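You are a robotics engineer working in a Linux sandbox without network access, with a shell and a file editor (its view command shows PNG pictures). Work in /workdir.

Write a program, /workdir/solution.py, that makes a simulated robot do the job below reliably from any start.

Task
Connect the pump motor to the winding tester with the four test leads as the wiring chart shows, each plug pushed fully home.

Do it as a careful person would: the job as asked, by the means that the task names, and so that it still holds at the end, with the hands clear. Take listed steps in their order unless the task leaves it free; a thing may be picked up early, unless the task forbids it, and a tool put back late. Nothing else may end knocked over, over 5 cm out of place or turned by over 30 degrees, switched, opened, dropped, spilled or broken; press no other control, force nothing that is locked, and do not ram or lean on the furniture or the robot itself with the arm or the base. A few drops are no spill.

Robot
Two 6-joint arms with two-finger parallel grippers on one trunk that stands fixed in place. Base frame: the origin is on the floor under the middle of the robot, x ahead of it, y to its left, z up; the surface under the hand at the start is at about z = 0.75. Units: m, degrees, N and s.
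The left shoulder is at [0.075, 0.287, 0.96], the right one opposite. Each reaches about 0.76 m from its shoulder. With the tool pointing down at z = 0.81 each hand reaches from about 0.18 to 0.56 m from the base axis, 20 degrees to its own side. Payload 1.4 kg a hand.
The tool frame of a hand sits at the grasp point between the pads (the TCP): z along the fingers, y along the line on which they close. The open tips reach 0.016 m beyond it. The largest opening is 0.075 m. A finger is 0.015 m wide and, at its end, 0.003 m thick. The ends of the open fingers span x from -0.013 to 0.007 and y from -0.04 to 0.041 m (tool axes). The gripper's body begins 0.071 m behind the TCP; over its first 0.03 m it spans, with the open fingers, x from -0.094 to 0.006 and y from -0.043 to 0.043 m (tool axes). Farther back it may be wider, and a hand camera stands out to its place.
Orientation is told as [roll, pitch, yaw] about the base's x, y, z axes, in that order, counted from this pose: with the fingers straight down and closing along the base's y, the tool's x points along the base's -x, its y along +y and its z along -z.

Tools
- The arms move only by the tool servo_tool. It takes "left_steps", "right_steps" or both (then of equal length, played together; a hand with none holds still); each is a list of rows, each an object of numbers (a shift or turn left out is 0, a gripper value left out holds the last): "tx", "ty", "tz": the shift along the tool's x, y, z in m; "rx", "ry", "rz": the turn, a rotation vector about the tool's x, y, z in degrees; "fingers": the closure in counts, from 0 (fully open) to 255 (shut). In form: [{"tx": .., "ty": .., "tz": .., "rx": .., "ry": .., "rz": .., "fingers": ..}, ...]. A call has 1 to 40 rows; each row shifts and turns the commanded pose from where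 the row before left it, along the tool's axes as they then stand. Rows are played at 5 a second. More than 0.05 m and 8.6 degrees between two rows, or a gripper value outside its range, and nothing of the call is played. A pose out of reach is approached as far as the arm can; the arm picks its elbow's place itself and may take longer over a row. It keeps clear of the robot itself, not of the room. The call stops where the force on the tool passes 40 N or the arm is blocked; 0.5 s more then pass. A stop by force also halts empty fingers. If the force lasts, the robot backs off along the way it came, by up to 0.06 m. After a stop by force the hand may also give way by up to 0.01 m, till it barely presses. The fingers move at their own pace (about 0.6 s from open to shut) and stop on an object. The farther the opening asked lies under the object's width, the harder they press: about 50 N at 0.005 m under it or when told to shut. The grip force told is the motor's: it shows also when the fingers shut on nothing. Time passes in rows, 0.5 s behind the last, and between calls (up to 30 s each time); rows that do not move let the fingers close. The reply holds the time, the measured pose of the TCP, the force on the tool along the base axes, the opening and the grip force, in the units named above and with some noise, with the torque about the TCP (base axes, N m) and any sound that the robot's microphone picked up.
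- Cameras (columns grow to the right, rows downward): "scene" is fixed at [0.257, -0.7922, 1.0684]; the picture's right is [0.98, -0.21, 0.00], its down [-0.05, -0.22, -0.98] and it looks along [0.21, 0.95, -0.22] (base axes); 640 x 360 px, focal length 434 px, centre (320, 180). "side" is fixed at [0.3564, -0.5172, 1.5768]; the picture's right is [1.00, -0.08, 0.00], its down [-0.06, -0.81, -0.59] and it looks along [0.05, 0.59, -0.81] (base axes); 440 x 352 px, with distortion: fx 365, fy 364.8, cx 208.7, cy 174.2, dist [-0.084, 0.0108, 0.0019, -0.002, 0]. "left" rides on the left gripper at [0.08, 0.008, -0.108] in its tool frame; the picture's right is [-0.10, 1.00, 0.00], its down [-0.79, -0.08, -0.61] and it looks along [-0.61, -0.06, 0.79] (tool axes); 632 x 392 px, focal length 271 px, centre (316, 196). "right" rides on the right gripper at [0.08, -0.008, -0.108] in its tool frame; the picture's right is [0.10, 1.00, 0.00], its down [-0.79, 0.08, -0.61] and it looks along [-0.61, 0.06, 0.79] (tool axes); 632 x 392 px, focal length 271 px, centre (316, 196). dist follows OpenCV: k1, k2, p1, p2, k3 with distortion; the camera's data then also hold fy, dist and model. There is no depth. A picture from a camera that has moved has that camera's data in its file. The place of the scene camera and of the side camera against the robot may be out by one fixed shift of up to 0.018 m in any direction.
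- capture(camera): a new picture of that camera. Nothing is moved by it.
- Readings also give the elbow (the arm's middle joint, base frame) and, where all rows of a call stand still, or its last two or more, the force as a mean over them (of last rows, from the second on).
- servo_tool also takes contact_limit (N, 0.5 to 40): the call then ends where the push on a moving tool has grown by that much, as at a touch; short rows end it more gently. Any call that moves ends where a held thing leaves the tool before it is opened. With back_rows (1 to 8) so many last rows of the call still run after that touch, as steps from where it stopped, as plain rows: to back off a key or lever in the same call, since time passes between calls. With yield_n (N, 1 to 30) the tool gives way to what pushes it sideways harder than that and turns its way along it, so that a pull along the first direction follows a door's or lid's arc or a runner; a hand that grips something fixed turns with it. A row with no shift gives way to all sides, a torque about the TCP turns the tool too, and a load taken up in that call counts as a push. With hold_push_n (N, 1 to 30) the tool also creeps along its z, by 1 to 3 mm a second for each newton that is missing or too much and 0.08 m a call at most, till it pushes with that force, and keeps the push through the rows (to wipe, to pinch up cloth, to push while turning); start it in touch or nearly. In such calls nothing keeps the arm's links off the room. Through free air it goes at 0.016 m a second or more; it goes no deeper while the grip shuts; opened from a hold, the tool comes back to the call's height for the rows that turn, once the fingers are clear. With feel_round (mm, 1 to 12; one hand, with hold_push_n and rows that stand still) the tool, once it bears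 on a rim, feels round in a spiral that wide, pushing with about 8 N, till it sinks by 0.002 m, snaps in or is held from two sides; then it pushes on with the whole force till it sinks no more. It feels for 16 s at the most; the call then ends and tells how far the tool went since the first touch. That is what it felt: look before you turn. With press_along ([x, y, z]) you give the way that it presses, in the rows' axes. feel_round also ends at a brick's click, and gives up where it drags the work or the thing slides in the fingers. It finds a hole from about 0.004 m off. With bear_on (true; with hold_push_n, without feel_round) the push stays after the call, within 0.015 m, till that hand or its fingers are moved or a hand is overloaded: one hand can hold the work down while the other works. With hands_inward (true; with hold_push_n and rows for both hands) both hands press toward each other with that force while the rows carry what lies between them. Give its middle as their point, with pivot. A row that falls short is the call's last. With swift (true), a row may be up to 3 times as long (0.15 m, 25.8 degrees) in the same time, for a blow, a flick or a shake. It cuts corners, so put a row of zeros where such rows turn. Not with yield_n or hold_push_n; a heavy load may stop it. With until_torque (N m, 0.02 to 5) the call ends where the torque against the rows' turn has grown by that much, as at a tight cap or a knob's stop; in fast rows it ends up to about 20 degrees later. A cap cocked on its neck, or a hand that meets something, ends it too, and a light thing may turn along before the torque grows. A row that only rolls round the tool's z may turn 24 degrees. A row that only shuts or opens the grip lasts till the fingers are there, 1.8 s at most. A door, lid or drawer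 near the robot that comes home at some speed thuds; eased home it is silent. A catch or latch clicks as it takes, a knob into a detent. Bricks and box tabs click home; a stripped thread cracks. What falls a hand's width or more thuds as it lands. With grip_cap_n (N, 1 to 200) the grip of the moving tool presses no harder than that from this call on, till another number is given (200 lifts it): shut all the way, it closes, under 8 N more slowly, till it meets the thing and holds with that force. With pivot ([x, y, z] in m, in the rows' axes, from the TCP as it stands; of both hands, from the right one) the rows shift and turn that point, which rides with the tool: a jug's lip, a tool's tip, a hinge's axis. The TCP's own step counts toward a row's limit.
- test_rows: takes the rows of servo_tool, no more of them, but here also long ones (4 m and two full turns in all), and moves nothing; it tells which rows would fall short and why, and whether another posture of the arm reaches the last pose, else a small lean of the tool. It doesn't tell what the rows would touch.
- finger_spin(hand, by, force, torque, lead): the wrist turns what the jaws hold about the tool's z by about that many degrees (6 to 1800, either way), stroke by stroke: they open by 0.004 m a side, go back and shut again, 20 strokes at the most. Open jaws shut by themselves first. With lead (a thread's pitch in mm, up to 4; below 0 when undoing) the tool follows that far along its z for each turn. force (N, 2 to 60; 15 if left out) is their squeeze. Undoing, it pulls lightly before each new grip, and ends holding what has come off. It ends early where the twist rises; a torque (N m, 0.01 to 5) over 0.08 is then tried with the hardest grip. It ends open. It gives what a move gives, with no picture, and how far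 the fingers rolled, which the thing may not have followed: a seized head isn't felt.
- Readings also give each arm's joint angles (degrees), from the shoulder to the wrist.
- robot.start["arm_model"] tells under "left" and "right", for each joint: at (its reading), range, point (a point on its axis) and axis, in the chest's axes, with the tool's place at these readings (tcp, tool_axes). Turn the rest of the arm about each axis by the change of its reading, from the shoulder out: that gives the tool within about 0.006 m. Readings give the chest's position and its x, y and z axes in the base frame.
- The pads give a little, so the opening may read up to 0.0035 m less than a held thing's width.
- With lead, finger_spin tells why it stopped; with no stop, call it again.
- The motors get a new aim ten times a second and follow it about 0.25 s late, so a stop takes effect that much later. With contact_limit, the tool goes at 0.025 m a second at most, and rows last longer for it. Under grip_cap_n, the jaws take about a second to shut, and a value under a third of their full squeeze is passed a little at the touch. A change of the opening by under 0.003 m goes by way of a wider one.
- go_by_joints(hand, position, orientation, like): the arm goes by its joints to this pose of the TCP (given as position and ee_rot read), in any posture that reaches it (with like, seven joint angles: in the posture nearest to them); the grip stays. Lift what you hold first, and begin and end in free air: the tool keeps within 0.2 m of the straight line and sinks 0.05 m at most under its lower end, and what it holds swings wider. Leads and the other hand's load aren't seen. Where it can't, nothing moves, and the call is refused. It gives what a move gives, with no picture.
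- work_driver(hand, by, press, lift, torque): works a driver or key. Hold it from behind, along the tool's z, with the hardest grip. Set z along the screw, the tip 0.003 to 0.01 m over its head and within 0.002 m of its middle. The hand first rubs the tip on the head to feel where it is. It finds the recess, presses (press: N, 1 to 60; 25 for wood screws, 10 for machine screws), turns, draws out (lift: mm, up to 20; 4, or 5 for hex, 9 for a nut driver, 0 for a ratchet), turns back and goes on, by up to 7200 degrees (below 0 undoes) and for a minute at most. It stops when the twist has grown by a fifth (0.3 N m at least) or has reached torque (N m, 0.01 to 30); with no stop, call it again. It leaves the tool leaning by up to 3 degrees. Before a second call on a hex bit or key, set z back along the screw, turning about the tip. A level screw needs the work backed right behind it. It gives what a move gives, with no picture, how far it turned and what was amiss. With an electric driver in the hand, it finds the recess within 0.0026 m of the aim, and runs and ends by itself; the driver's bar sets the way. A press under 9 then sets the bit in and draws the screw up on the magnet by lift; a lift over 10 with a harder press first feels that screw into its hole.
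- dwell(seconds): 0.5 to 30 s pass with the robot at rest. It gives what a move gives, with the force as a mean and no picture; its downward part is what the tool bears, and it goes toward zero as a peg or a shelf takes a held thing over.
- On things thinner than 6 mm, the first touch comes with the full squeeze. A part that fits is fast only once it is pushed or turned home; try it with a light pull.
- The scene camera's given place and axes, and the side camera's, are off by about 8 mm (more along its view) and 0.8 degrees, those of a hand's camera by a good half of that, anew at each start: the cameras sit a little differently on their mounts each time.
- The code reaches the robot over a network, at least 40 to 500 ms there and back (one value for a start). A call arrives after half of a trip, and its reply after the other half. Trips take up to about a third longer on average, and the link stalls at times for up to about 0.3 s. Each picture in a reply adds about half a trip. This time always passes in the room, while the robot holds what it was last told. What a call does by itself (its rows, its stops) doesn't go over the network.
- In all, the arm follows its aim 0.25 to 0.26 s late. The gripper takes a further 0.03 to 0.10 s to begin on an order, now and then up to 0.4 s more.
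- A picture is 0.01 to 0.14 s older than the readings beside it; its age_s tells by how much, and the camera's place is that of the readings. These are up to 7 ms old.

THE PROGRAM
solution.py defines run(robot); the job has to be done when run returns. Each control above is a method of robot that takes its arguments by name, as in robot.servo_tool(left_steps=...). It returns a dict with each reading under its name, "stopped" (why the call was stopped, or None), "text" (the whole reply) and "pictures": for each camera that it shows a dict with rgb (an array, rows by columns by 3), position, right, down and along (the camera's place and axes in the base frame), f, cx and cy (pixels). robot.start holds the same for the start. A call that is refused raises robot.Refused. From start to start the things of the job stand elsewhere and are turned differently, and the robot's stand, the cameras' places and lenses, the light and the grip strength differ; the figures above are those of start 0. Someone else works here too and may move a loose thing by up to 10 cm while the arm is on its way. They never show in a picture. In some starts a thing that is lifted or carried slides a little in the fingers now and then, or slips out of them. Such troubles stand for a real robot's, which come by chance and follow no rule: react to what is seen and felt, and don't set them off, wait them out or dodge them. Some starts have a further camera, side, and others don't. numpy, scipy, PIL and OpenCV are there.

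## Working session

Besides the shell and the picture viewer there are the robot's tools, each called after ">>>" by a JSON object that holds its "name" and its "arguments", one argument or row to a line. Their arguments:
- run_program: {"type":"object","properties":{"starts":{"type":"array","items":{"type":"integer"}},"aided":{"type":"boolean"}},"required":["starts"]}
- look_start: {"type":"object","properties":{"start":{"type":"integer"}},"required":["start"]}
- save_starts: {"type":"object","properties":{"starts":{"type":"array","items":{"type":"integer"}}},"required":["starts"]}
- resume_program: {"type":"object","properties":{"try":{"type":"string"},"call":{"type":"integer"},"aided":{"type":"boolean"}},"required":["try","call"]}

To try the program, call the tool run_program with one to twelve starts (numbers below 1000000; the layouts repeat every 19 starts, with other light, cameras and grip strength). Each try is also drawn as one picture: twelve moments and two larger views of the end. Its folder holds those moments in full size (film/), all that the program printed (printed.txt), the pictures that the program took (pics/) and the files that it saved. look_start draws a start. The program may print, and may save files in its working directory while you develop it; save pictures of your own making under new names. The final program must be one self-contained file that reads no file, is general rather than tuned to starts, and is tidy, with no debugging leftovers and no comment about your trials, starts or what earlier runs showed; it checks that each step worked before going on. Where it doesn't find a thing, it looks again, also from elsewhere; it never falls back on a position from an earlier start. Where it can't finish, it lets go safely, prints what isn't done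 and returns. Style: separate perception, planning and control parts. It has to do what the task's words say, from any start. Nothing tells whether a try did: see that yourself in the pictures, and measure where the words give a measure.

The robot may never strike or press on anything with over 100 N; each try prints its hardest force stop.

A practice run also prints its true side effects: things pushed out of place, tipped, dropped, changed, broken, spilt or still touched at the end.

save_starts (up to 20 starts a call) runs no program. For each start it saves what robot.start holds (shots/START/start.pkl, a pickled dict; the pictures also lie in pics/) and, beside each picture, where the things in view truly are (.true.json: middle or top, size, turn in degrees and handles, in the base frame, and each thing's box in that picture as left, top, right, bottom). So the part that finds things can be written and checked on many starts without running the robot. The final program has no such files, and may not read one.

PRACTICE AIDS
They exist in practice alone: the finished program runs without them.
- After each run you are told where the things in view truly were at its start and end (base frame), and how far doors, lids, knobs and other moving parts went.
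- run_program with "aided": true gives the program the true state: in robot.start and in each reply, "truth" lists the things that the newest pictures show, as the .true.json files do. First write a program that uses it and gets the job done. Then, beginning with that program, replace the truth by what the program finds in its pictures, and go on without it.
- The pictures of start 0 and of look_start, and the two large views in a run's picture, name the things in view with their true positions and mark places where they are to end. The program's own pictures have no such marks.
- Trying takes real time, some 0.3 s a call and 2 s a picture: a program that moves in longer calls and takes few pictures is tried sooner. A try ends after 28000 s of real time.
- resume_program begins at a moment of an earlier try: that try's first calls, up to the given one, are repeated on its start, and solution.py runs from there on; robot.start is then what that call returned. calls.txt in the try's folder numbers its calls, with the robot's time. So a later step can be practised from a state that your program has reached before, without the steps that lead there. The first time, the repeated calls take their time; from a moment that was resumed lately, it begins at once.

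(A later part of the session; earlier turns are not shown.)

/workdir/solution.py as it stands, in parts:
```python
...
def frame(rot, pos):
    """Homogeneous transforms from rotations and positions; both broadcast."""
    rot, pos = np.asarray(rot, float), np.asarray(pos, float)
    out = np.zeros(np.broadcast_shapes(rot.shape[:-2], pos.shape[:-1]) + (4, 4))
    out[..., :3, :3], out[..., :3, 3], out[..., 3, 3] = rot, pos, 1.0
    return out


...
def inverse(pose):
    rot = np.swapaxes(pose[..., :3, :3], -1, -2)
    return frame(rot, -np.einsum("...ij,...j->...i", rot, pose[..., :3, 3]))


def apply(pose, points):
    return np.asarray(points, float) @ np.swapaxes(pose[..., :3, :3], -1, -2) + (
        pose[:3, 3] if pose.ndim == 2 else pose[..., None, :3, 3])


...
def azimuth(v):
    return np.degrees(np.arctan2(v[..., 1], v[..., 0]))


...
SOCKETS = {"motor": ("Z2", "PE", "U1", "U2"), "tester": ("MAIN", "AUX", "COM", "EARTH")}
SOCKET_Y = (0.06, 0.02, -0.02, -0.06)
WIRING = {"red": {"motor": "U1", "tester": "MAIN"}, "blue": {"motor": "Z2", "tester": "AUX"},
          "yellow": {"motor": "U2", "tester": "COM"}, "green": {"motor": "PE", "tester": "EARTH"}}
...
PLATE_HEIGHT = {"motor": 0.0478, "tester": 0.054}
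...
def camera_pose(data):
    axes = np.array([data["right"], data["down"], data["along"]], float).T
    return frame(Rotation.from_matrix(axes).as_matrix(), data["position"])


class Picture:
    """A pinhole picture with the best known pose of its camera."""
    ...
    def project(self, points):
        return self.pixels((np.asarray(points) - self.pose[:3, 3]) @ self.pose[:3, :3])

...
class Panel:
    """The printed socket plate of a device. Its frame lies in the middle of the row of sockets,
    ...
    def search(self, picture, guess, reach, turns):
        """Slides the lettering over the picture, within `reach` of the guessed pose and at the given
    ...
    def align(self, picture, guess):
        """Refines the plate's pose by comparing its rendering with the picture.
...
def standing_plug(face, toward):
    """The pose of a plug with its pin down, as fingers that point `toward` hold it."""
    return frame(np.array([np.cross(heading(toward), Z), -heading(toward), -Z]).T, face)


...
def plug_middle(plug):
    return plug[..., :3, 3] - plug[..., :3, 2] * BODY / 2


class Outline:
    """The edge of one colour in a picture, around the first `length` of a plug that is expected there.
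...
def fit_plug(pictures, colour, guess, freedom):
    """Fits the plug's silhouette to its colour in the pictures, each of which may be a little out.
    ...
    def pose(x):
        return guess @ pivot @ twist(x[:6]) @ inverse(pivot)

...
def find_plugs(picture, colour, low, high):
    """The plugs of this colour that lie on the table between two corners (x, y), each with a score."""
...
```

View /workdir/runs/025_start301/film.png

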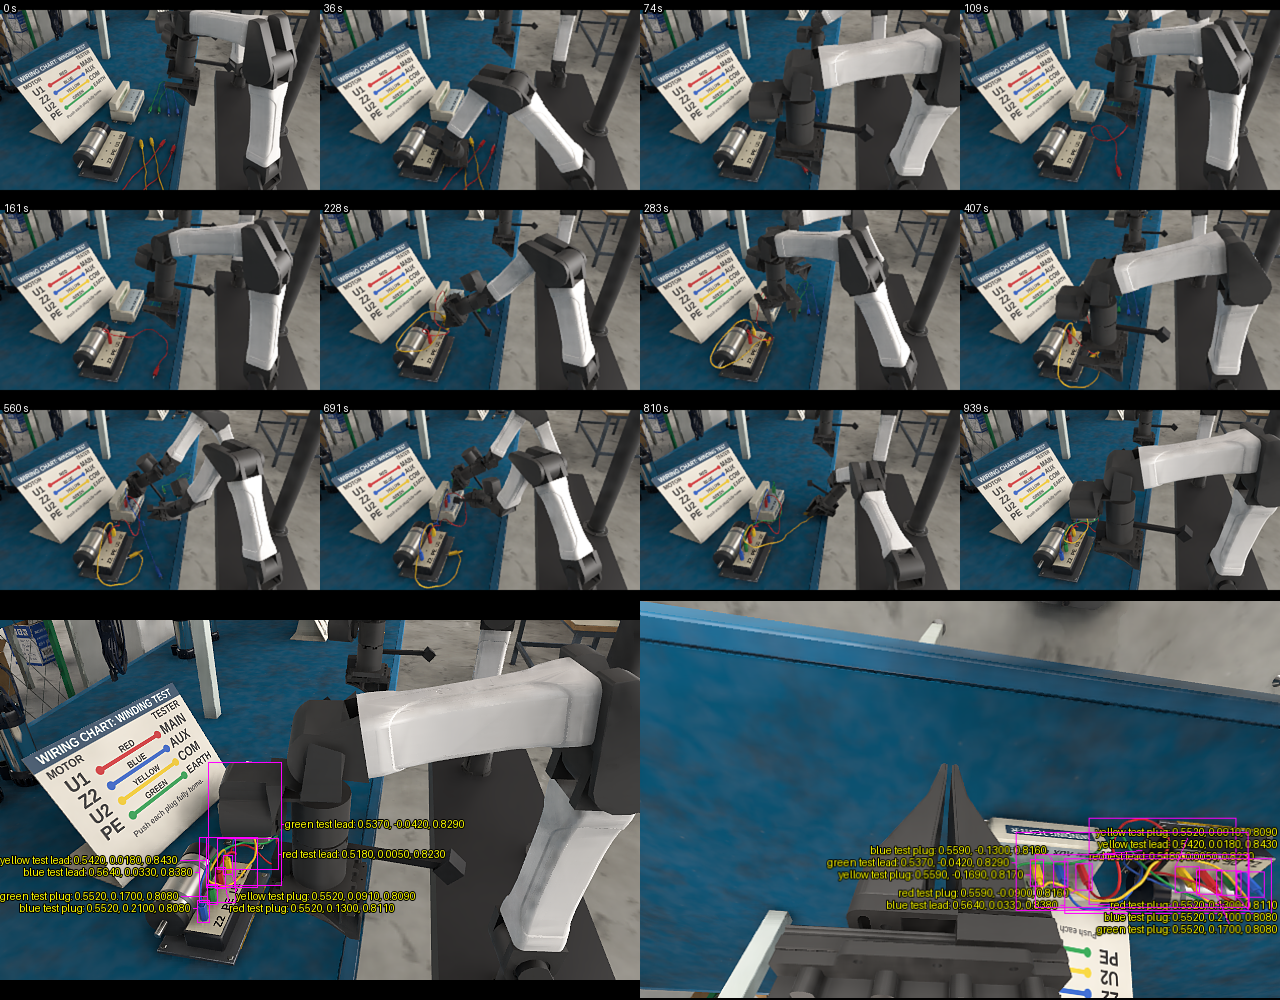

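```bash
cd /workdir && ls runs/025_start301/pics | grep png | tr '\n' ' '; tail -25 runs/025_start301/calls.txt; cat runs/025_start301/pics/$(ls runs/025_start301/pics | grep json | tail -1); ls runs/025_start301/film
```

```text
000_left.png 000_right.png 000_scene.png 000_side.png 002_left.png 003_right.png 006_left.png 007_right.png 009_left.png 010_right.png 013_left.png 014_right.png 017_left.png 018_right.png 020_left.png 021_right.png 026_left.png 027_right.png 031_left.png 040_right.png 043_right.png 069_left.png 070_right.png 074_right.png 087_left.png 088_right.png 092_left.png 101_left.png 102_right.png 105_left.png 106_right.png 111_left.png 112_right.png 120_right.png 125_left.png 126_right.png 130_left.png 140_left.png 141_right.png 143_left.png 144_right.png 148_left.png 149_right.png 157_right.png 162_left.png 163_right.png 167_left.png 177_left.png 178_right.png 180_left.png 181_right.png 188_left.png 189_right.png 192_left.png 193_right.png 199_left.png 200_right.png 211_right.png 216_left.png 217_right.png 219_left.png 220_right.png 223_left.png 224_right.png 226_left.png 227_right.png 229_left.png 230_right.png 233_left.png 234_right.png 251_left.png 252_right.png 254_left.png 255_right.png 257_left.png 258_right.png 260_left.png 261_right.png 264_left.png 265_right.png 267_left.png 268_right.png 282_left.png 283_right.png 286_left.png 287_right.png 290_left.png 293_left.png 294_right.png 298_left.png 302_left.png 303_right.png 305_left.png 306_right.png 310_left.png 313_left.png 314_right.png 317_right.png 325_left.png 327_left.png 348_left.png 349_right.png 353_right.png 361_right.png 362_left.png 364_right.png 365_left.png 372_right.png 373_left.png 380_left.png 384_left.png 385_right.png 388_left.png 398_left.png 399_right.png 401_left.png 402_right.png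 406_left.png 407_right.png 415_right.png 419_left.png 420_right.png 423_right.png 433_right.png 434_left.png 436_right.png 437_left.png 443_right.png 444_left.png 447_right.png 448_left.png 454_right.png 455_left.png 463_left.png 467_left.png 468_right.png 471_right.png 480_right.png 481_left.png 483_right.png 484_left.png 490_right.png 491_left.png 498_left.png 502_left.png 503_right.png 507_right.png 520_left.png 521_right.png 524_left.png 533_left.png 534_right.png 536_left.png 537_right.png 543_left.png 544_right.png 555_left.png 556_right.png 559_right.png 569_right.png 570_left.png 572_right.png 573_left.png 579_right.png 580_left.png 590_left.png 594_left.png 596_left.png 599_right.png 521 889.4 s servo_tool
522 890.2 s servo_tool
523 891.2 s servo_tool
524 892.8 s servo_tool
525 892.9 s capture
526 893.9 s capture
527 895.7 s servo_tool
528 896.9 s servo_tool
529 898.1 s servo_tool
530 899.3 s servo_tool
531 901.5 s servo_tool
532 903.4 s servo_tool
533 904.6 s servo_tool
534 906.0 s servo_tool
535 906.1 s capture
536 909.5 s servo_tool
537 915.7 s servo_tool
538 921.9 s servo_tool
539 922.0 s capture
540 927.4 s servo_tool
541 927.5 s capture
542 932.5 s servo_tool
543 935.7 s servo_tool
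544 935.8 s capture
545 939.3 s servo_tool
{"position": [0.3747, -0.1582, 0.9052], "right": [0.5932, 0.7061, 0.3866], "down": [0.0562, -0.5155, 0.855], "along": [0.8031, -0.4856, -0.3455], "f": 270.7, "cx": 316.0, "cy": 196.0, "age_s": 0.024}00_0s.png
01_36s.png
02_74s.png
03_109s.png
04_161s.png
05_228s.png
06_283s.png
07_407s.png
08_560s.png
09_691s.png
10_810s.png
11_939s.png
```

```bash
cd /workdir && python3 - <<'EOF'
import cv2, numpy as np, json
ims=[]
for n in ['590_left','594_left','596_left','599_right']:
    im=cv2.imread(f'runs/025_start301/pics/{n}.png'); cv2.putText(im,n,(5,20),0,0.6,(0,255,255),2); ims.append(im)
cv2.imwrite('viz/a.png',np.vstack([np.hstack(ims[:2]),np.hstack(ims[2:])]))
EOF
```

```text
(no output)
```

View /workdir/viz/a.png

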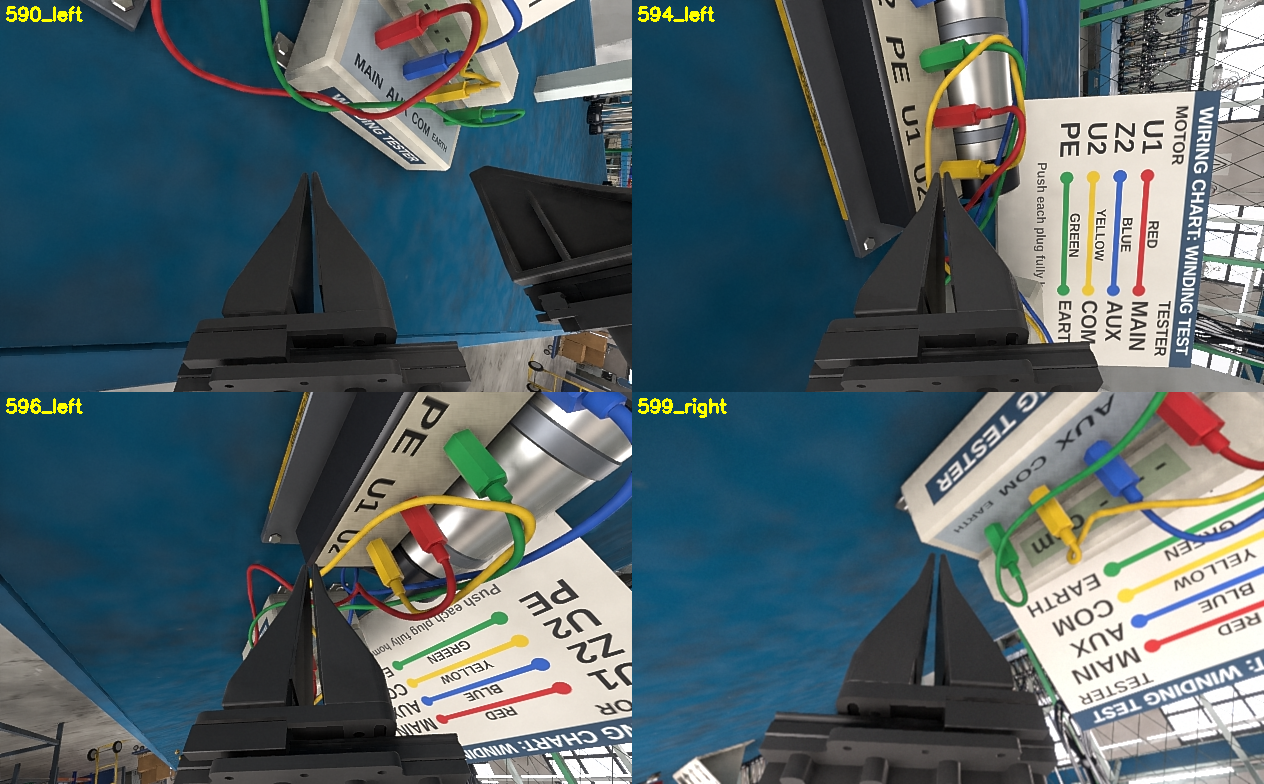

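```bash
cd /workdir && cat > t72.py <<'EOF'
import sys,glob,json,cv2,numpy as np
import solution as S
np.set_printoptions(precision=4,suppress=True,linewidth=200)
run=sys.argv[1]; row=np.array([float(sys.argv[2]),float(sys.argv[3])]); dev=sys.argv[4]; lo=int(sys.argv[5])
plate=S.frame(np.eye(3),[*row,S.TABLE+S.PLATE_HEIGHT[dev]])
panel=S.Panel(dev)
def load(f):
    d=json.load(open(f[:-4]+'.json')); d['rgb']=cv2.imread(f)[...,::-1]
    return S.Picture(d,S.camera_pose(d))
for f in sorted(glob.glob(f'runs/{run}/pics/*.png')):
    n=int(f.split('/')[-1][:3])
    if n<lo or 'scene' in f or 'side' in f: continue
    p=load(f)
    g,score=panel.search(p,plate,(0.05,0.05),range(-12,13,4))
    if score<0.3: continue
    found=panel.align(p,g)
    if not found or found[2]<0.8: continue
    p.pose=plate@S.inverse(found[0])
    # fine: level
    out=[]
    for colour in S.WIRING:
        sock=S.apply(plate,[0,S.SOCKET_Y[S.SOCKETS[dev].index(S.WIRING[colour][dev])],S.SEAT])
        plug,[(vis,agr)]=S.fit_plug([p],colour,S.standing_plug(sock,0.0),S.STANDING)
        out.append('%s %5.1f v%.2f a%.2f'%(colour[0],1000*(plug[2,3]-sock[2]),vis,agr) if vis>0.5 and agr>0.6 else colour[0]+' '*18)
    print(f.split('/')[-1][:9].ljust(10),'%.2f'%found[2],' | '.join(out),p.pose[:3,3],flush=True)
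EOF
time python3 t72.py 025_start301 0.552 0.15 motor 110
```

```text
112_right  0.96 r   4.0 v1.00 a0.62 | b                   | y                   | g                   [ 0.4247 -0.0462  0.9171]
125_left.  0.90 r  -0.8 v1.00 a0.94 | b                   | y                   | g                   [0.2305 0.1411 1.0721]
126_right  0.95 r                   | b                   | y                   | g                   [ 0.2396 -0.1245  1.0718]
162_left.  0.91 r  -0.7 v1.00 a0.95 | b                   | y                   | g                   [0.2294 0.1373 1.0717]
163_right  0.96 r                   | b                   | y                   | g                   [ 0.2386 -0.1284  1.0733]
177_left.  0.96 r  -0.5 v0.84 a1.00 | b                   | y                   | g                   [0.4048 0.0971 0.8471]
180_left.  0.92 r  -0.3 v0.81 a0.96 | b                   | y                   | g                   [0.4114 0.0994 0.83  ]
192_left.  0.91 r  -0.1 v0.81 a0.96 | b                   | y   6.2 v0.99 a0.67 | g                   [0.4112 0.1017 0.8276]
216_left.  0.89 r  -1.7 v1.00 a0.79 | b                   | y  -1.1 v1.00 a0.99 | g                   [0.2316 0.1429 1.0762]
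219_left.  0.88 r                   | b                   | y                   | g                   [0.2488 0.334  1.0736]
223_left.  0.94 r  -5.5 v1.00 a0.69 | b                   | y  -2.2 v1.00 a0.78 | g                   [0.3745 0.2379 1.0658]
226_left.  0.95 r  -0.0 v1.00 a0.76 | b                   | y   1.0 v1.00 a0.99 | g                   [0.387  0.1515 1.0958]
229_left.  0.90 r   0.0 v1.00 a0.85 | b                   | y   1.4 v1.00 a1.00 | g                   [0.3108 0.1542 1.0921]
230_right  0.91 r   0.2 v1.00 a0.88 | b                   | y   1.0 v1.00 a1.00 | g                   [ 0.3235 -0.1358  1.0925]
233_left.  0.89 r   0.6 v0.93 a0.93 | b                   | y   0.1 v0.77 a1.00 | g                   [0.236  0.5293 1.0697]
251_left.  0.87 r  -1.4 v1.00 a0.72 | b                   | y  -0.6 v1.00 a0.98 | g                   [0.2331 0.14   1.0745]
257_left.  0.94 r                   | b                   | y  -0.1 v1.00 a0.98 | g                   [0.3773 0.2391 1.0646]
260_left.  0.95 r  -0.1 v1.00 a0.76 | b                   | y   0.5 v1.00 a0.99 | g                   [0.3832 0.1487 1.0965]
264_left.  0.91 r   0.1 v1.00 a0.86 | b                   | y   1.6 v1.00 a1.00 | g                   [0.3106 0.1535 1.0916]
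265_right  0.91 r   0.2 v1.00 a0.91 | b                   | y   1.0 v1.00 a1.00 | g                   [ 0.3235 -0.1344  1.0919]
267_left.  0.88 r  -0.1 v0.91 a0.96 | b                   | y   0.1 v0.77 a0.98 | g                   [0.231  0.5298 1.0715]
282_left.  0.89 r  -1.2 v1.00 a0.97 | b                   | y  -0.4 v1.00 a1.00 | g                   [0.2265 0.1349 1.0705]
283_right  0.95 r                   | b                   | y                   | g                   [ 0.238  -0.1296  1.0692]
286_left.  0.88 r                   | b                   | y                   | g                   [0.2449 0.3338 1.0756]
287_right  0.94 r  -0.4 v1.00 a0.90 | b                   | y   0.7 v1.00 a0.98 | g                   [ 0.2661 -0.3128  1.0708]
290_left.  0.98 r  -0.0 v1.00 a0.85 | b                   | y   0.5 v1.00 a0.99 | g                   [0.4779 0.1452 0.9394]
293_left.  0.90 r  -0.7 v1.00 a0.97 | b                   | y  -0.6 v1.00 a0.98 | g                   [0.2268 0.1374 1.0699]
294_right  0.96 r                   | b                   | y                   | g                   [ 0.2401 -0.1272  1.0694]
298_left.  0.98 r   2.6 v1.00 a0.91 | b                   | y   0.8 v1.00 a0.97 | g                   [0.4814 0.1288 0.9383]
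302_left.  0.91 r   0.7 v1.00 a0.94 | b                   | y                   | g                   [0.2317 0.1395 1.0721]
303_right  0.96 r                   | b                   | y                   | g                   [ 0.2389 -0.1278  1.0742]
305_left.  0.85 r                   | b                   | y                   | g                   [0.2449 0.3353 1.0725]
313_left.  0.90 r   0.8 v1.00 a0.94 | b                   | y                   | g                   [0.2293 0.1368 1.0728]
314_right  0.96 r                   | b                   | y                   | g                   [ 0.2361 -0.1286  1.073 ]
325_left.  0.84 r                   | b                   | y   0.3 v0.76 a0.67 | g                   [0.2423 0.0339 1.0712]
348_left.  0.89 r   0.6 v1.00 a0.91 | b                   | y  -0.2 v0.88 a0.99 | g                   [0.2295 0.1371 1.0685]
349_right  0.96 r                   | b                   | y                   | g                   [ 0.2403 -0.1283  1.0715]
384_left.  0.90 r   0.5 v1.00 a0.93 | b                   | y   0.3 v0.97 a1.00 | g                   [0.2291 0.1401 1.0699]
385_right  0.95 r                   | b                   | y                   | g                   [ 0.2404 -0.1305  1.0743]
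388_left.  0.98 r                   | b                   | y                   | g                   [0.3589 0.206  0.9376]
419_left.  0.89 r   0.3 v1.00 a0.91 | b   0.9 v0.98 a0.88 | y  -0.6 v0.98 a0.99 | g                   [0.2306 0.1407 1.0704]
420_right  0.94 r                   | b   1.1 v0.98 a0.89 | y                   | g                   [ 0.2397 -0.1273  1.0757]
467_left.  0.90 r   1.1 v1.00 a0.92 | b   0.9 v0.99 a0.89 | y   1.0 v0.95 a1.00 | g                   [0.2274 0.1361 1.0691]
468_right  0.93 r                   | b   1.4 v1.00 a0.89 | y                   | g                   [ 0.2384 -0.1276  1.0747]
481_left.  0.96 r   2.3 v1.00 a1.00 | b  -0.5 v1.00 a0.96 | y   0.2 v1.00 a1.00 | g                   [0.4407 0.3565 0.9187]
484_left.  0.96 r                   | b  -0.5 v1.00 a0.96 | y                   | g                   [0.4406 0.3565 0.9186]
491_left.  0.96 r                   | b  -0.3 v1.00 a0.96 | y                   | g                   [0.4403 0.3564 0.9175]
498_left.  0.96 r   2.4 v1.00 a1.00 | b  -0.4 v1.00 a0.96 | y   0.3 v1.00 a1.00 | g  -0.0 v1.00 a0.96 [0.4404 0.3563 0.9183]
502_left.  0.89 r   0.6 v1.00 a0.92 | b   0.6 v0.99 a0.91 | y   0.4 v0.91 a0.99 | g   0.3 v1.00 a0.79 [0.2281 0.1382 1.0681]
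503_right  0.88 r                   | b   1.7 v0.98 a0.88 | y                   | g   0.8 v1.00 a0.74 [ 0.237  -0.1279  1.0758]
520_left.  0.89 r   0.6 v1.00 a0.93 | b   1.0 v1.00 a0.88 | y   0.9 v0.88 a0.99 | g                   [0.2251 0.1354 1.0707]
555_left.  0.86 r   1.1 v1.00 a0.91 | b   0.8 v1.00 a0.88 | y   1.7 v0.89 a0.99 | g   0.7 v0.86 a0.85 [0.2216 0.1369 1.0662]
594_left.  0.96 r   1.0 v0.95 a0.98 | b                   | y   0.2 v1.00 a0.98 | g  -0.2 v0.90 a0.98 [0.3836 0.1389 0.9247]
596_left.  0.97 r   0.9 v0.83 a0.98 | b  -1.0 v0.51 a0.99 | y  -0.5 v1.00 a0.93 | g  -0.6 v1.00 a0.96 [0.4218 0.2086 0.9068]
real	0m44.620s
user	0m42.677s
sys	0m1.141s
```

```bash
cd /workdir && cat > mm.py <<'EOF'
import sys,cv2,numpy as np,glob
run=sys.argv[1]; ims=[]
for n in sys.argv[2:]:
    f=glob.glob(f'runs/{run}/pics/{int(n):03d}_*.png')[0]
    im=cv2.imread(f); cv2.putText(im,f.split('/')[-1][:-4],(5,20),0,0.6,(0,255,255),2); ims.append(im)
if len(ims)%2: ims.append(ims[0]*0)
cv2.imwrite('viz/a.png',np.vstack([np.hstack(ims[i:i+2]) for i in range(0,len(ims),2)]))
EOF
python3 mm.py 025_start301 216 282 290 293 298 302; sed -n 195,300p runs/025_start301/calls.txt | awk '{printf "%s:%s:%s ",$1,$2,substr($4,1,1)}'
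```

```text
195:296.8:c 196:297.0:c 197:304.2:s 198:304.4:c 199:304.5:c 200:314.4:s 201:318.3:s 202:319.4:s 203:320.2:s 204:321.8:s 205:323.2:s 206:324.6:s 207:328.1:s 208:330.4:s 209:331.9:s 210:332.9:s 211:334.3:s 212:337.6:s 213:339.6:s 214:339.7:c 215:339.9:c 216:342.9:s 217:343.0:c 218:343.2:c 219:347.5:s 220:347.6:c 221:347.8:c 222:355.0:s 223:355.1:c 224:355.3:c 225:362.0:s 226:362.1:c 227:362.3:c 228:370.0:s 229:370.1:c 230:370.3:c 231:380.6:s 232:384.2:s 233:385.2:s 234:386.8:s 235:388.8:s 236:390.2:s 237:393.9:s 238:396.0:s 239:397.0:s 240:398.6:s 241:401.8:s 242:403.8:s 243:403.9:c 244:404.1:c 245:406.9:s 246:407.1:c 247:407.2:c 248:411.4:s 249:415.5:s 250:415.6:c 251:419.7:s 252:421.8:s 253:421.9:c 254:422.1:c 255:425.7:s 256:430.0:s 257:430.1:c 258:433.7:s 259:435.7:s 260:437.9:s 261:438.0:c 262:438.2:c 263:442.0:s 264:442.1:c 265:442.3:c 266:447.4:s 267:452.9:s 268:453.0:c 269:457.7:s 270:459.8:s 271:459.9:c 272:460.2:c 273:465.0:s 274:468.1:s 275:468.2:c 276:469.3:s 277:470.9:s 278:471.9:s 279:473.4:s 280:477.5:s 281:480.1:s 282:480.2:c 283:483.5:s 284:483.6:c 285:484.6:s 286:486.5:s 287:488.1:s 288:489.1:s 289:490.5:s 290:494.9:s 291:497.2:s 292:503.1:s 293:504.9:s 294:505.9:s 295:507.4:s 296:510.3:s 297:512.9:s 298:515.1:s 299:516.4:s 300:517.4:s 
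```

View /workdir/viz/a.png

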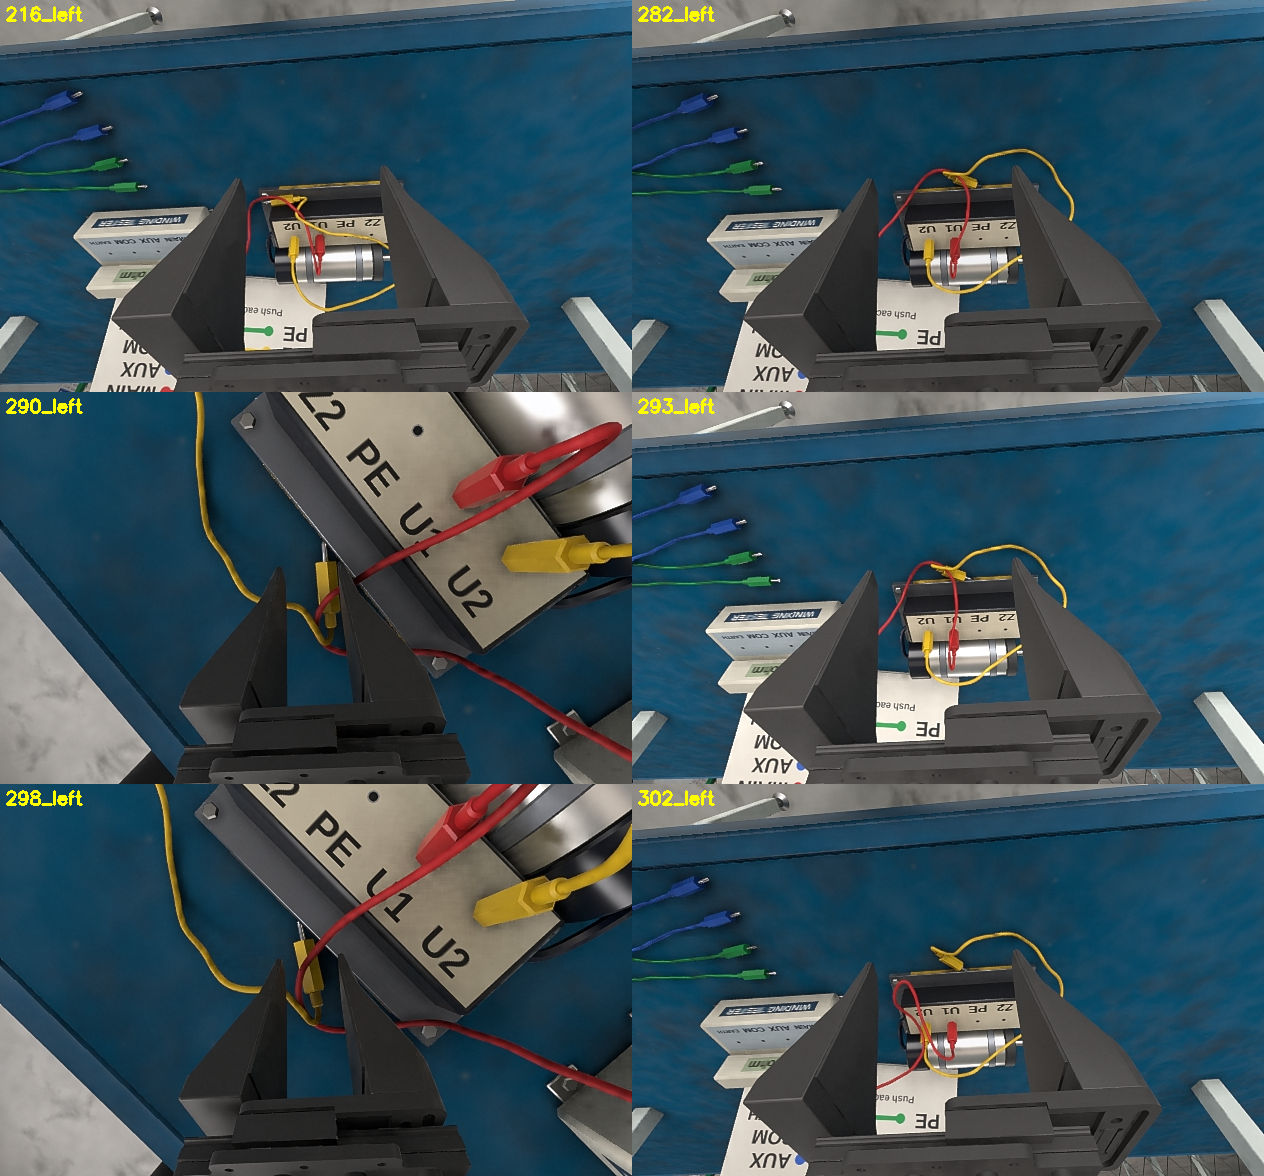

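```bash
cd /workdir && cat > t73.py <<'EOF'
import sys,glob,json,cv2,numpy as np
import solution as S
np.set_printoptions(precision=4,suppress=True,linewidth=200)
run=sys.argv[1]; row=np.array([float(sys.argv[2]),float(sys.argv[3])]); dev=sys.argv[4]; colour=sys.argv[5]
plate=S.frame(np.eye(3),[*row,S.TABLE+S.PLATE_HEIGHT[dev]])
panel=S.Panel(dev)
def load(f):
    d=json.load(open(f[:-4]+'.json')); d['rgb']=cv2.imread(f)[...,::-1]
    return S.Picture(d,S.camera_pose(d))
ims=[]
for n in sys.argv[6:]:
    f=glob.glob(f'runs/{run}/pics/{int(n):03d}_*.png')[0]
    p=load(f)
    g,score=panel.search(p,plate,(0.05,0.05),range(-12,13,4))
    found=panel.align(p,g)
    p.pose=plate@S.inverse(found[0])
    sock=S.apply(plate,[0,S.SOCKET_Y[S.SOCKETS[dev].index(S.WIRING[colour][dev])],S.SEAT])
    g=S.standing_plug(sock,0.0)
    plug,[(vis,agr)]=S.fit_plug([p],colour,g,S.STANDING)
    print(n,1000*(plug[:3,3]-sock),plug[:3,2],vis,agr)
    o=S.Outline(p,colour,g)
    c=np.clip(p.project(S.plug_middle(plug)),[45,45],p.size-45).astype(int)
    k=7
    im=cv2.resize(p.rgb[c[1]-45:c[1]+45,c[0]-45:c[0]+45],None,fx=k,fy=k,interpolation=cv2.INTER_CUBIC)
    for pose,col in ((plug,(255,0,255)),(g,(0,255,255))):
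      for hull in S.PLUG_HULLS:
        uv=(p.project(S.apply(pose,hull))-c+45)*k+(k-1)/2
        cv2.polylines(im,[cv2.convexHull(np.int32(uv*8))],True,col,1,cv2.LINE_8,3)
    for pt,cut in zip(o.points,o.cut):
        uv=(pt-c+45)*k+(k-1)/2
        cv2.circle(im,tuple(int(v) for v in uv),2,(0,0,255) if cut else (255,255,255),-1)
    ims.append(im)
if len(ims)%2: ims.append(ims[0]*0)
cv2.imwrite('viz/a.png',np.clip(np.vstack([np.hstack(ims[i:i+2]) for i in range(0,len(ims),2)])[...,::-1],0,255).astype(np.uint8))
EOF
python3 t73.py 025_start301 0.552 0.15 motor red 594 596 498 290
```

```text
594 [-0.1802  0.2554  0.9653] [-0.0121  0.0117 -0.9999] 0.9534391534391534 0.9833518312985572
596 [-0.4366 -0.3803  0.8829] [-0.0181 -0.0033 -0.9998] 0.830703012912482 0.9810017271157168
498 [0.0851 0.2165 2.3856] [ 0.0094  0.0089 -0.9999] 1.0 1.0
290 [-0.1823  0.1228 -0.0155] [-0.0075  0.0067 -0.9999] 1.0 0.8530960124066176
```

View /workdir/viz/a.png

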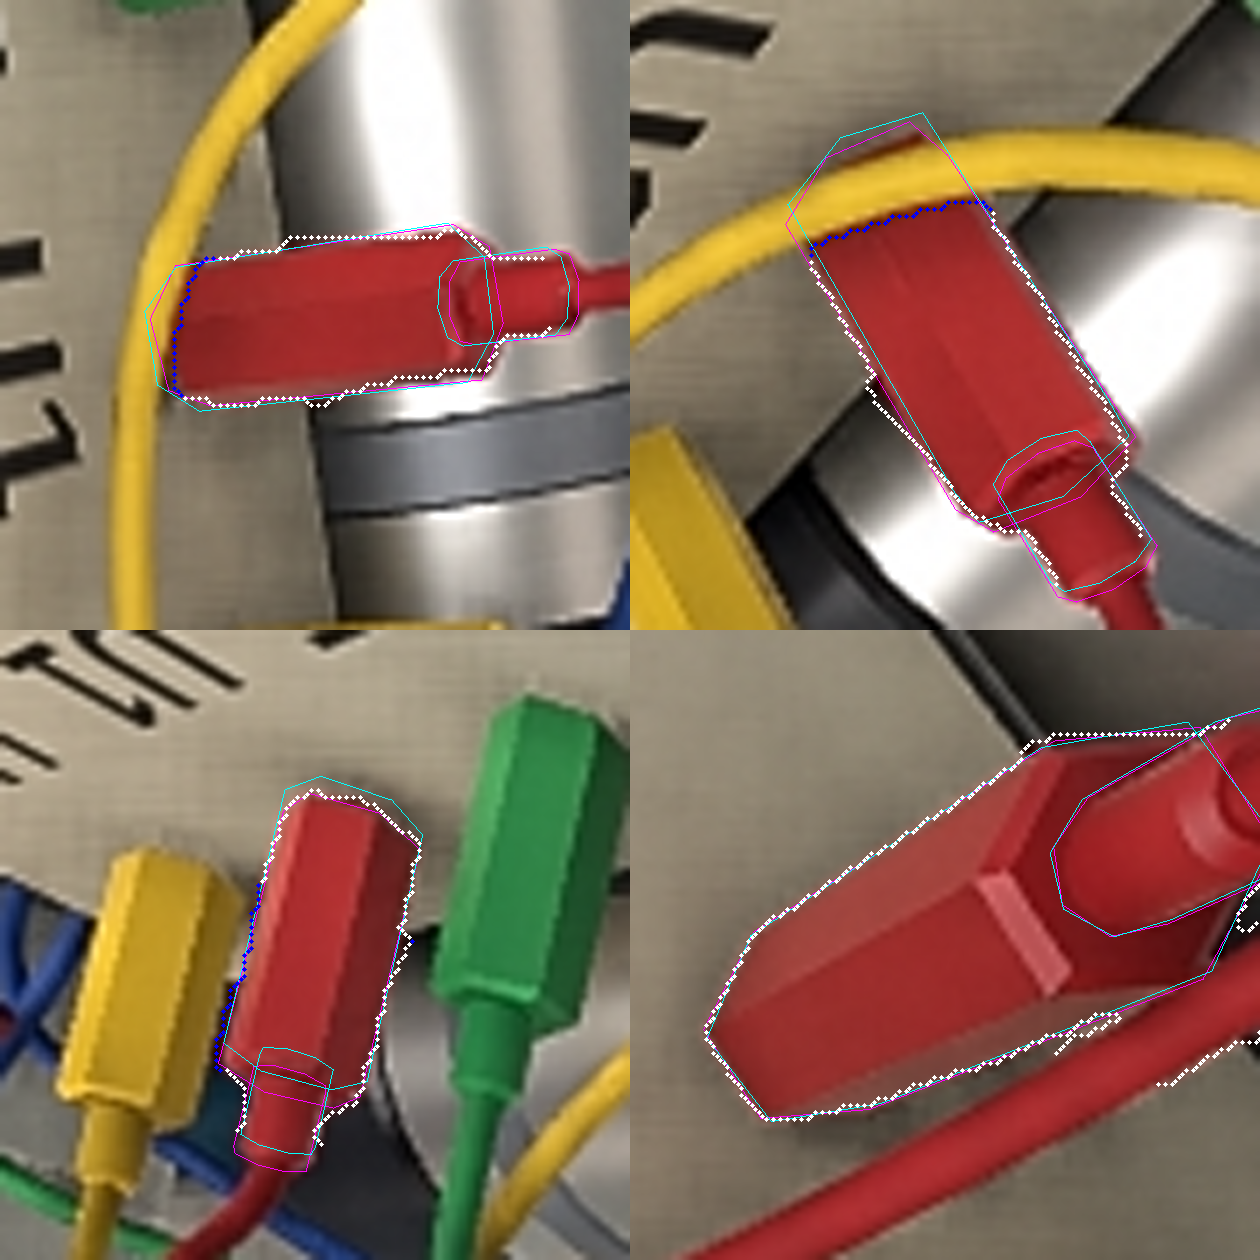

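```bash
cd /workdir && python3 mm.py 025_start301 162 167 177 178 189 211
```

```text
(no output)
```

View /workdir/viz/a.png

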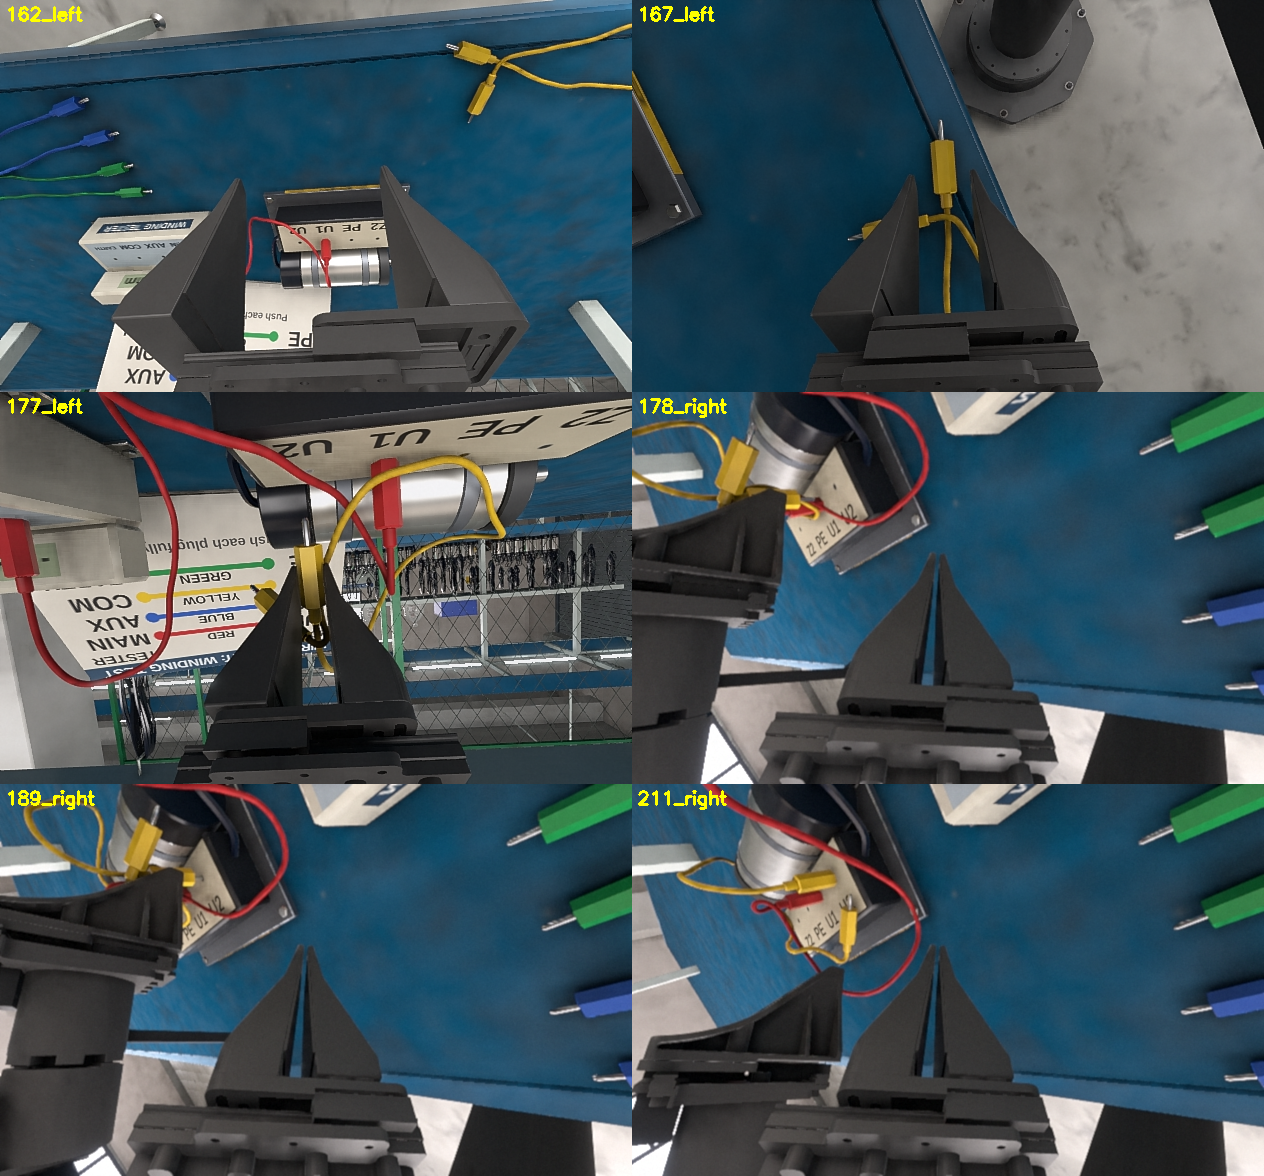

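```bash
cd /workdir && python3 mm.py 025_start301 20 26 31 69 87 125
```

```text
(no output)
```

View /workdir/viz/a.png

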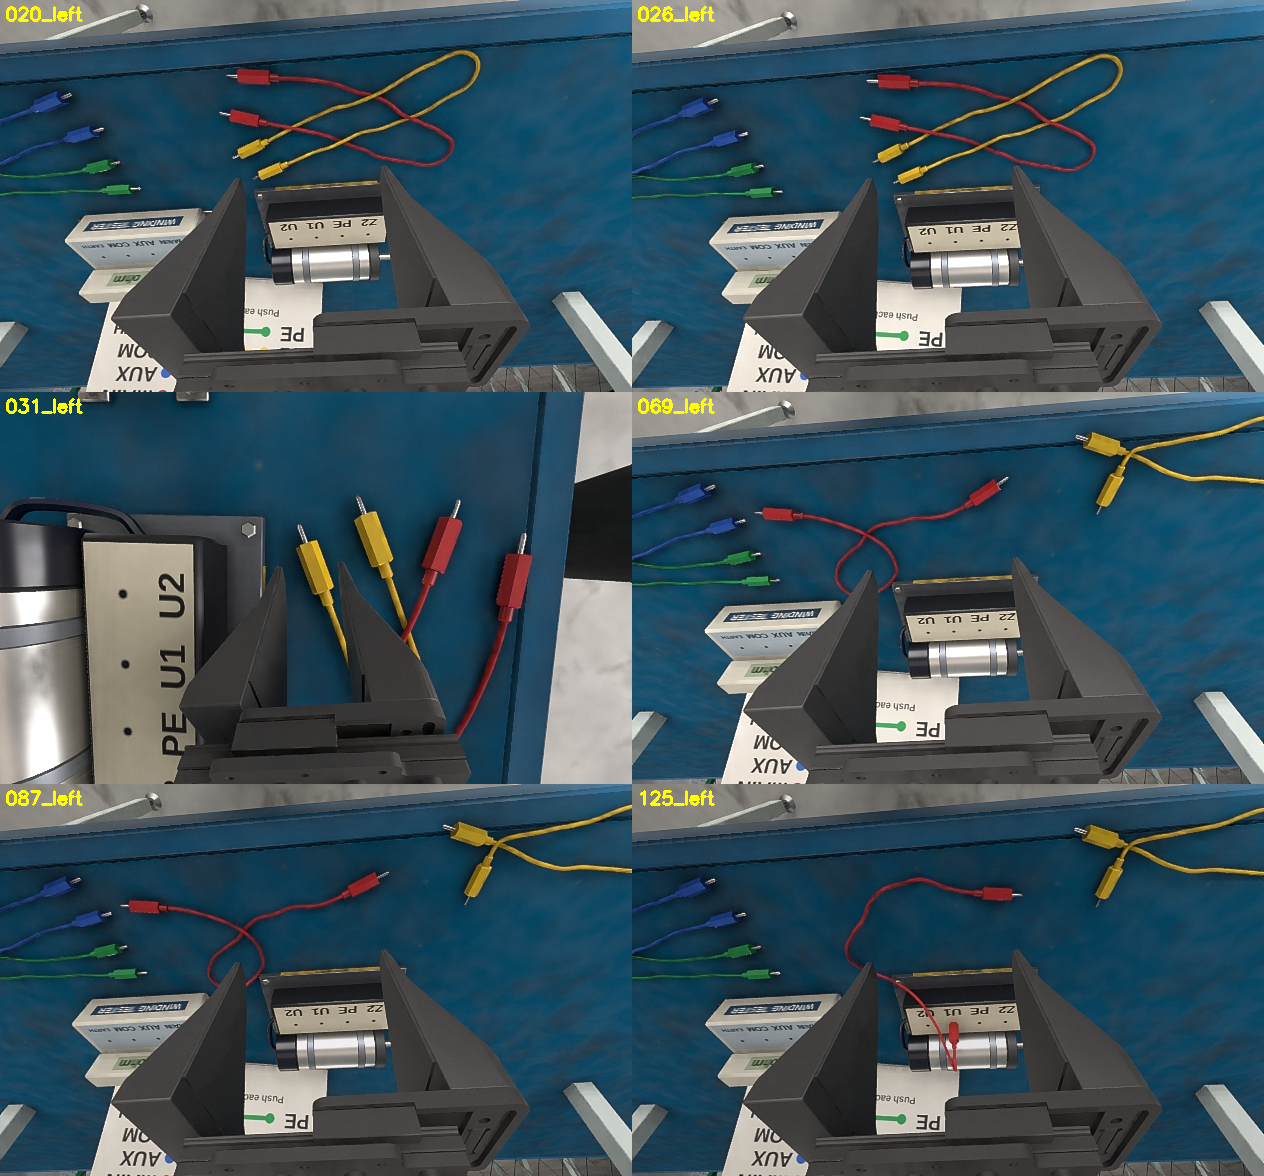

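```bash
cd /workdir && cat > t74.py <<'EOF'
import sys,glob,json,cv2,numpy as np,pickle,re
import solution as S
np.set_printoptions(precision=3,suppress=True,linewidth=200)
plate=S.frame(np.eye(3),[0.552,0.15,S.TABLE+S.PLATE_HEIGHT['motor']])
panel=S.Panel('motor')
f='runs/025_start301/pics/162_left.png'
d=json.load(open(f[:-4]+'.json')); d['rgb']=cv2.imread(f)[...,::-1]
p=S.Picture(d,S.camera_pose(d))
g,score=panel.search(p,plate,(0.05,0.05),range(-12,13,4)); p.pose=plate@S.inverse(panel.align(p,g)[0])
P=[a for a,s in S.find_plugs(p,'yellow',*S.BENCH)]
for a in P: print(S.plug_middle(a),S.azimuth(a[:3,2]),S.apply(a,[0,0,-0.043]))
C=pickle.load(open(sorted(glob.glob('runs/020*'))[0]+'/calls.pkl','rb'))
print([t for t in C[0][2]['truth']][:3])
EOF
python3 t74.py; grep -n "trace(\|overlay(" parts/job.py | head -60; sed -n 1,40p runs/020_start218/trace.txt | cut -c1-260 | tail -12
```

```text
[0.311 0.3   0.756] -108.92816691732972 [0.319 0.325 0.756]
[0.361 0.323 0.757] -11.191730003673 [0.335 0.328 0.757]
[{'name': 'red test lead', 'centre': [0.357, 0.303, 0.753], 'corners': [[0.315, 0.175, 0.756], [0.354, 0.171, 0.756], [0.393, 0.413, 0.752], [0.361, 0.418, 0.752]], 'top_z': 0.756}, {'name': 'red test plug', 'centre': [0.31, 0.143, 0.756], 'size': [0.015, 0.013, 0.048], 'yaw': 171.0, 'tilt': 90, 'foot_top_z': [0.75, 0.763]}, {'name': 'red test plug', 'centre': [0.351, 0.139, 0.756], 'size': [0.015, 0.013, 0.048], 'yaw': 175.0, 'tilt': 90, 'foot_top_z': [0.75, 0.763]}]
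59:        trace("plate", hand, name, score, found and found[2])
80:        trace("survey", self.calibration.places, self.calibration.arms, list(self.calibration.tips))
99:        trace("anchor", hand, device, found and found[2], 1000 * untwist(inverse(plate) @ self.drift.get(hand, np.eye(4)) @ plate))
112:                    trace("loose", colour, plug[:3, 3], azimuth(plug[:3, 2]), score)
151:                trace("hover", 1000 * (found - plug)[:3, 3], incline, angle_between(found[:3, 2], plug[:3, 2]))
165:        trace("locate", width, "tip", 1000 * (apply(plug, PIN * Z) - self.room.socket(*end)), "dir", plug[:3, 2], "seen", seen.ravel(), "moved", 1000 * untwist(inverse(self.true_tool(hand) @ pose) @ plug))
166:        overlay(pictures, plug)
177:        trace("hold", 1000 * slide, agreement, crossed)
191:        trace("seat", end, 1000 * (plug[:3, 3] - socket), plug[:3, 2], visible, agreement)
192:        overlay([picture], plug)
206:        trace("STEP", step.cost, step.end, step.hand, step.plug[:3, 3], azimuth(step.plug[:3, 2]), step.grasp, step.spot is not None and (step.spot[:3, 3], azimuth(step.spot[:3, 2])))
216:        trace("touch", 1000 * (arms.tool(hand) - tool)[:3, 3])
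232:        trace("FETCH", step.cost, step.end, hand, plug_middle(step.plug), step.plug[:3, 2], step.tool[:3, 2], step.gap)
238:        trace("fetching", 1000 * (arms.tool(hand) - step.tool)[:3, 3], arms.gap(hand))
255:        trace("laid", (arms.tool(hand) - tool)[2, 3])
273:        trace("UNTANGLE", under, over, outer, (over, under) in self.covers)
301:        trace("LIFTOVER", end)
309:            trace("overhead", place, arms.tool(hand)[:3, 3])
337:        trace("pushed", force, arms.snaps > snaps, 1000 * (arms.tool(hand) - start)[:3, 3], np.degrees(Rotation.from_matrix(arms.tool(hand)[:3, :3] @ rot.T).as_rotvec()), arms.reading.get(hand + "_mean force"))
342:        trace("eased", 1000 * (self.arms.tool(self.hold.hand) - tool)[:3, 3], self.arms.reading.get(self.hold.hand + "_mean force"))
348:        trace("dipped", 1000 * (self.arms.tool(hand) - mouth)[:3, 3])
372:        trace("SWEEP", first, last)
376:            trace("swept", 1000 * (self.arms.tool(hand) - mouth)[:3, 3])
402:            trace("ready", 1000 * search.aim(), 1000 * astray)
409:                trace("CAUGHT", 1000 * tip)
415:            trace("MISSED", 1000 * tip)
436:        trace("HOME", end)
465:        trace("reseat", 1000 * (plug[:3, 3] - socket), plug[:3, 2], seen.ravel())
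466:        overlay(pictures, plug)
482:            trace("PULLED", 1000 * (arms.tool(hand) - mouth)[:3, 3])
567:                trace("SETBACK", sys.exc_info()[1])
571:                trace("SETBACK", sys.exc_info()[1])
[13]   servo ['left', 'right'] 3  t 15.6 [([0.4756, 0.1369, 0.917], [2.4, -1.3, -1.5], 0.0751), ([0.4688, -0.1806, 0.8949], [1.1, 0.3, 0.7], 0.0751)]  
[14]   capture left []
[15]   capture right []
[15] plate left motor 0.9161 0.9722
[15] plate left tester 0.6176 0.9767
[15] plate right motor 0.0012 None
[15] plate right tester 0.9392 0.9735
[16]   servo ['left', 'right'] 7  t 18.8 [([0.3195, 0.1152, 0.9691], [-1.3, 0.6, -1.6], 0.0751), ([0.315, -0.1472, 0.9672], [0.1, -0.2, 0.4], 0.0751)]  
[17]   capture left []
[18]   capture right []
[18] survey {'motor': array([0.5428, 0.2188, 0.7977, 0.0401]), 'tester': array([ 0.5636, -0.0802,  0.8041,  0.0413])} {'left': array([-1.7199,  0.3195,  0.1024,  2.4781,  1.9255,  0.6512,  0.    ,  0.1634,  1.323 ,  6.538 , 11.6074,  5.0135,  0.0015, -0.0002, 
[19]   servo ['left'] 7  t 21.2 [([0.3027, 0.3286, 0.9938], [1.7, -0.3, 1.3], 0.0751)]  
```

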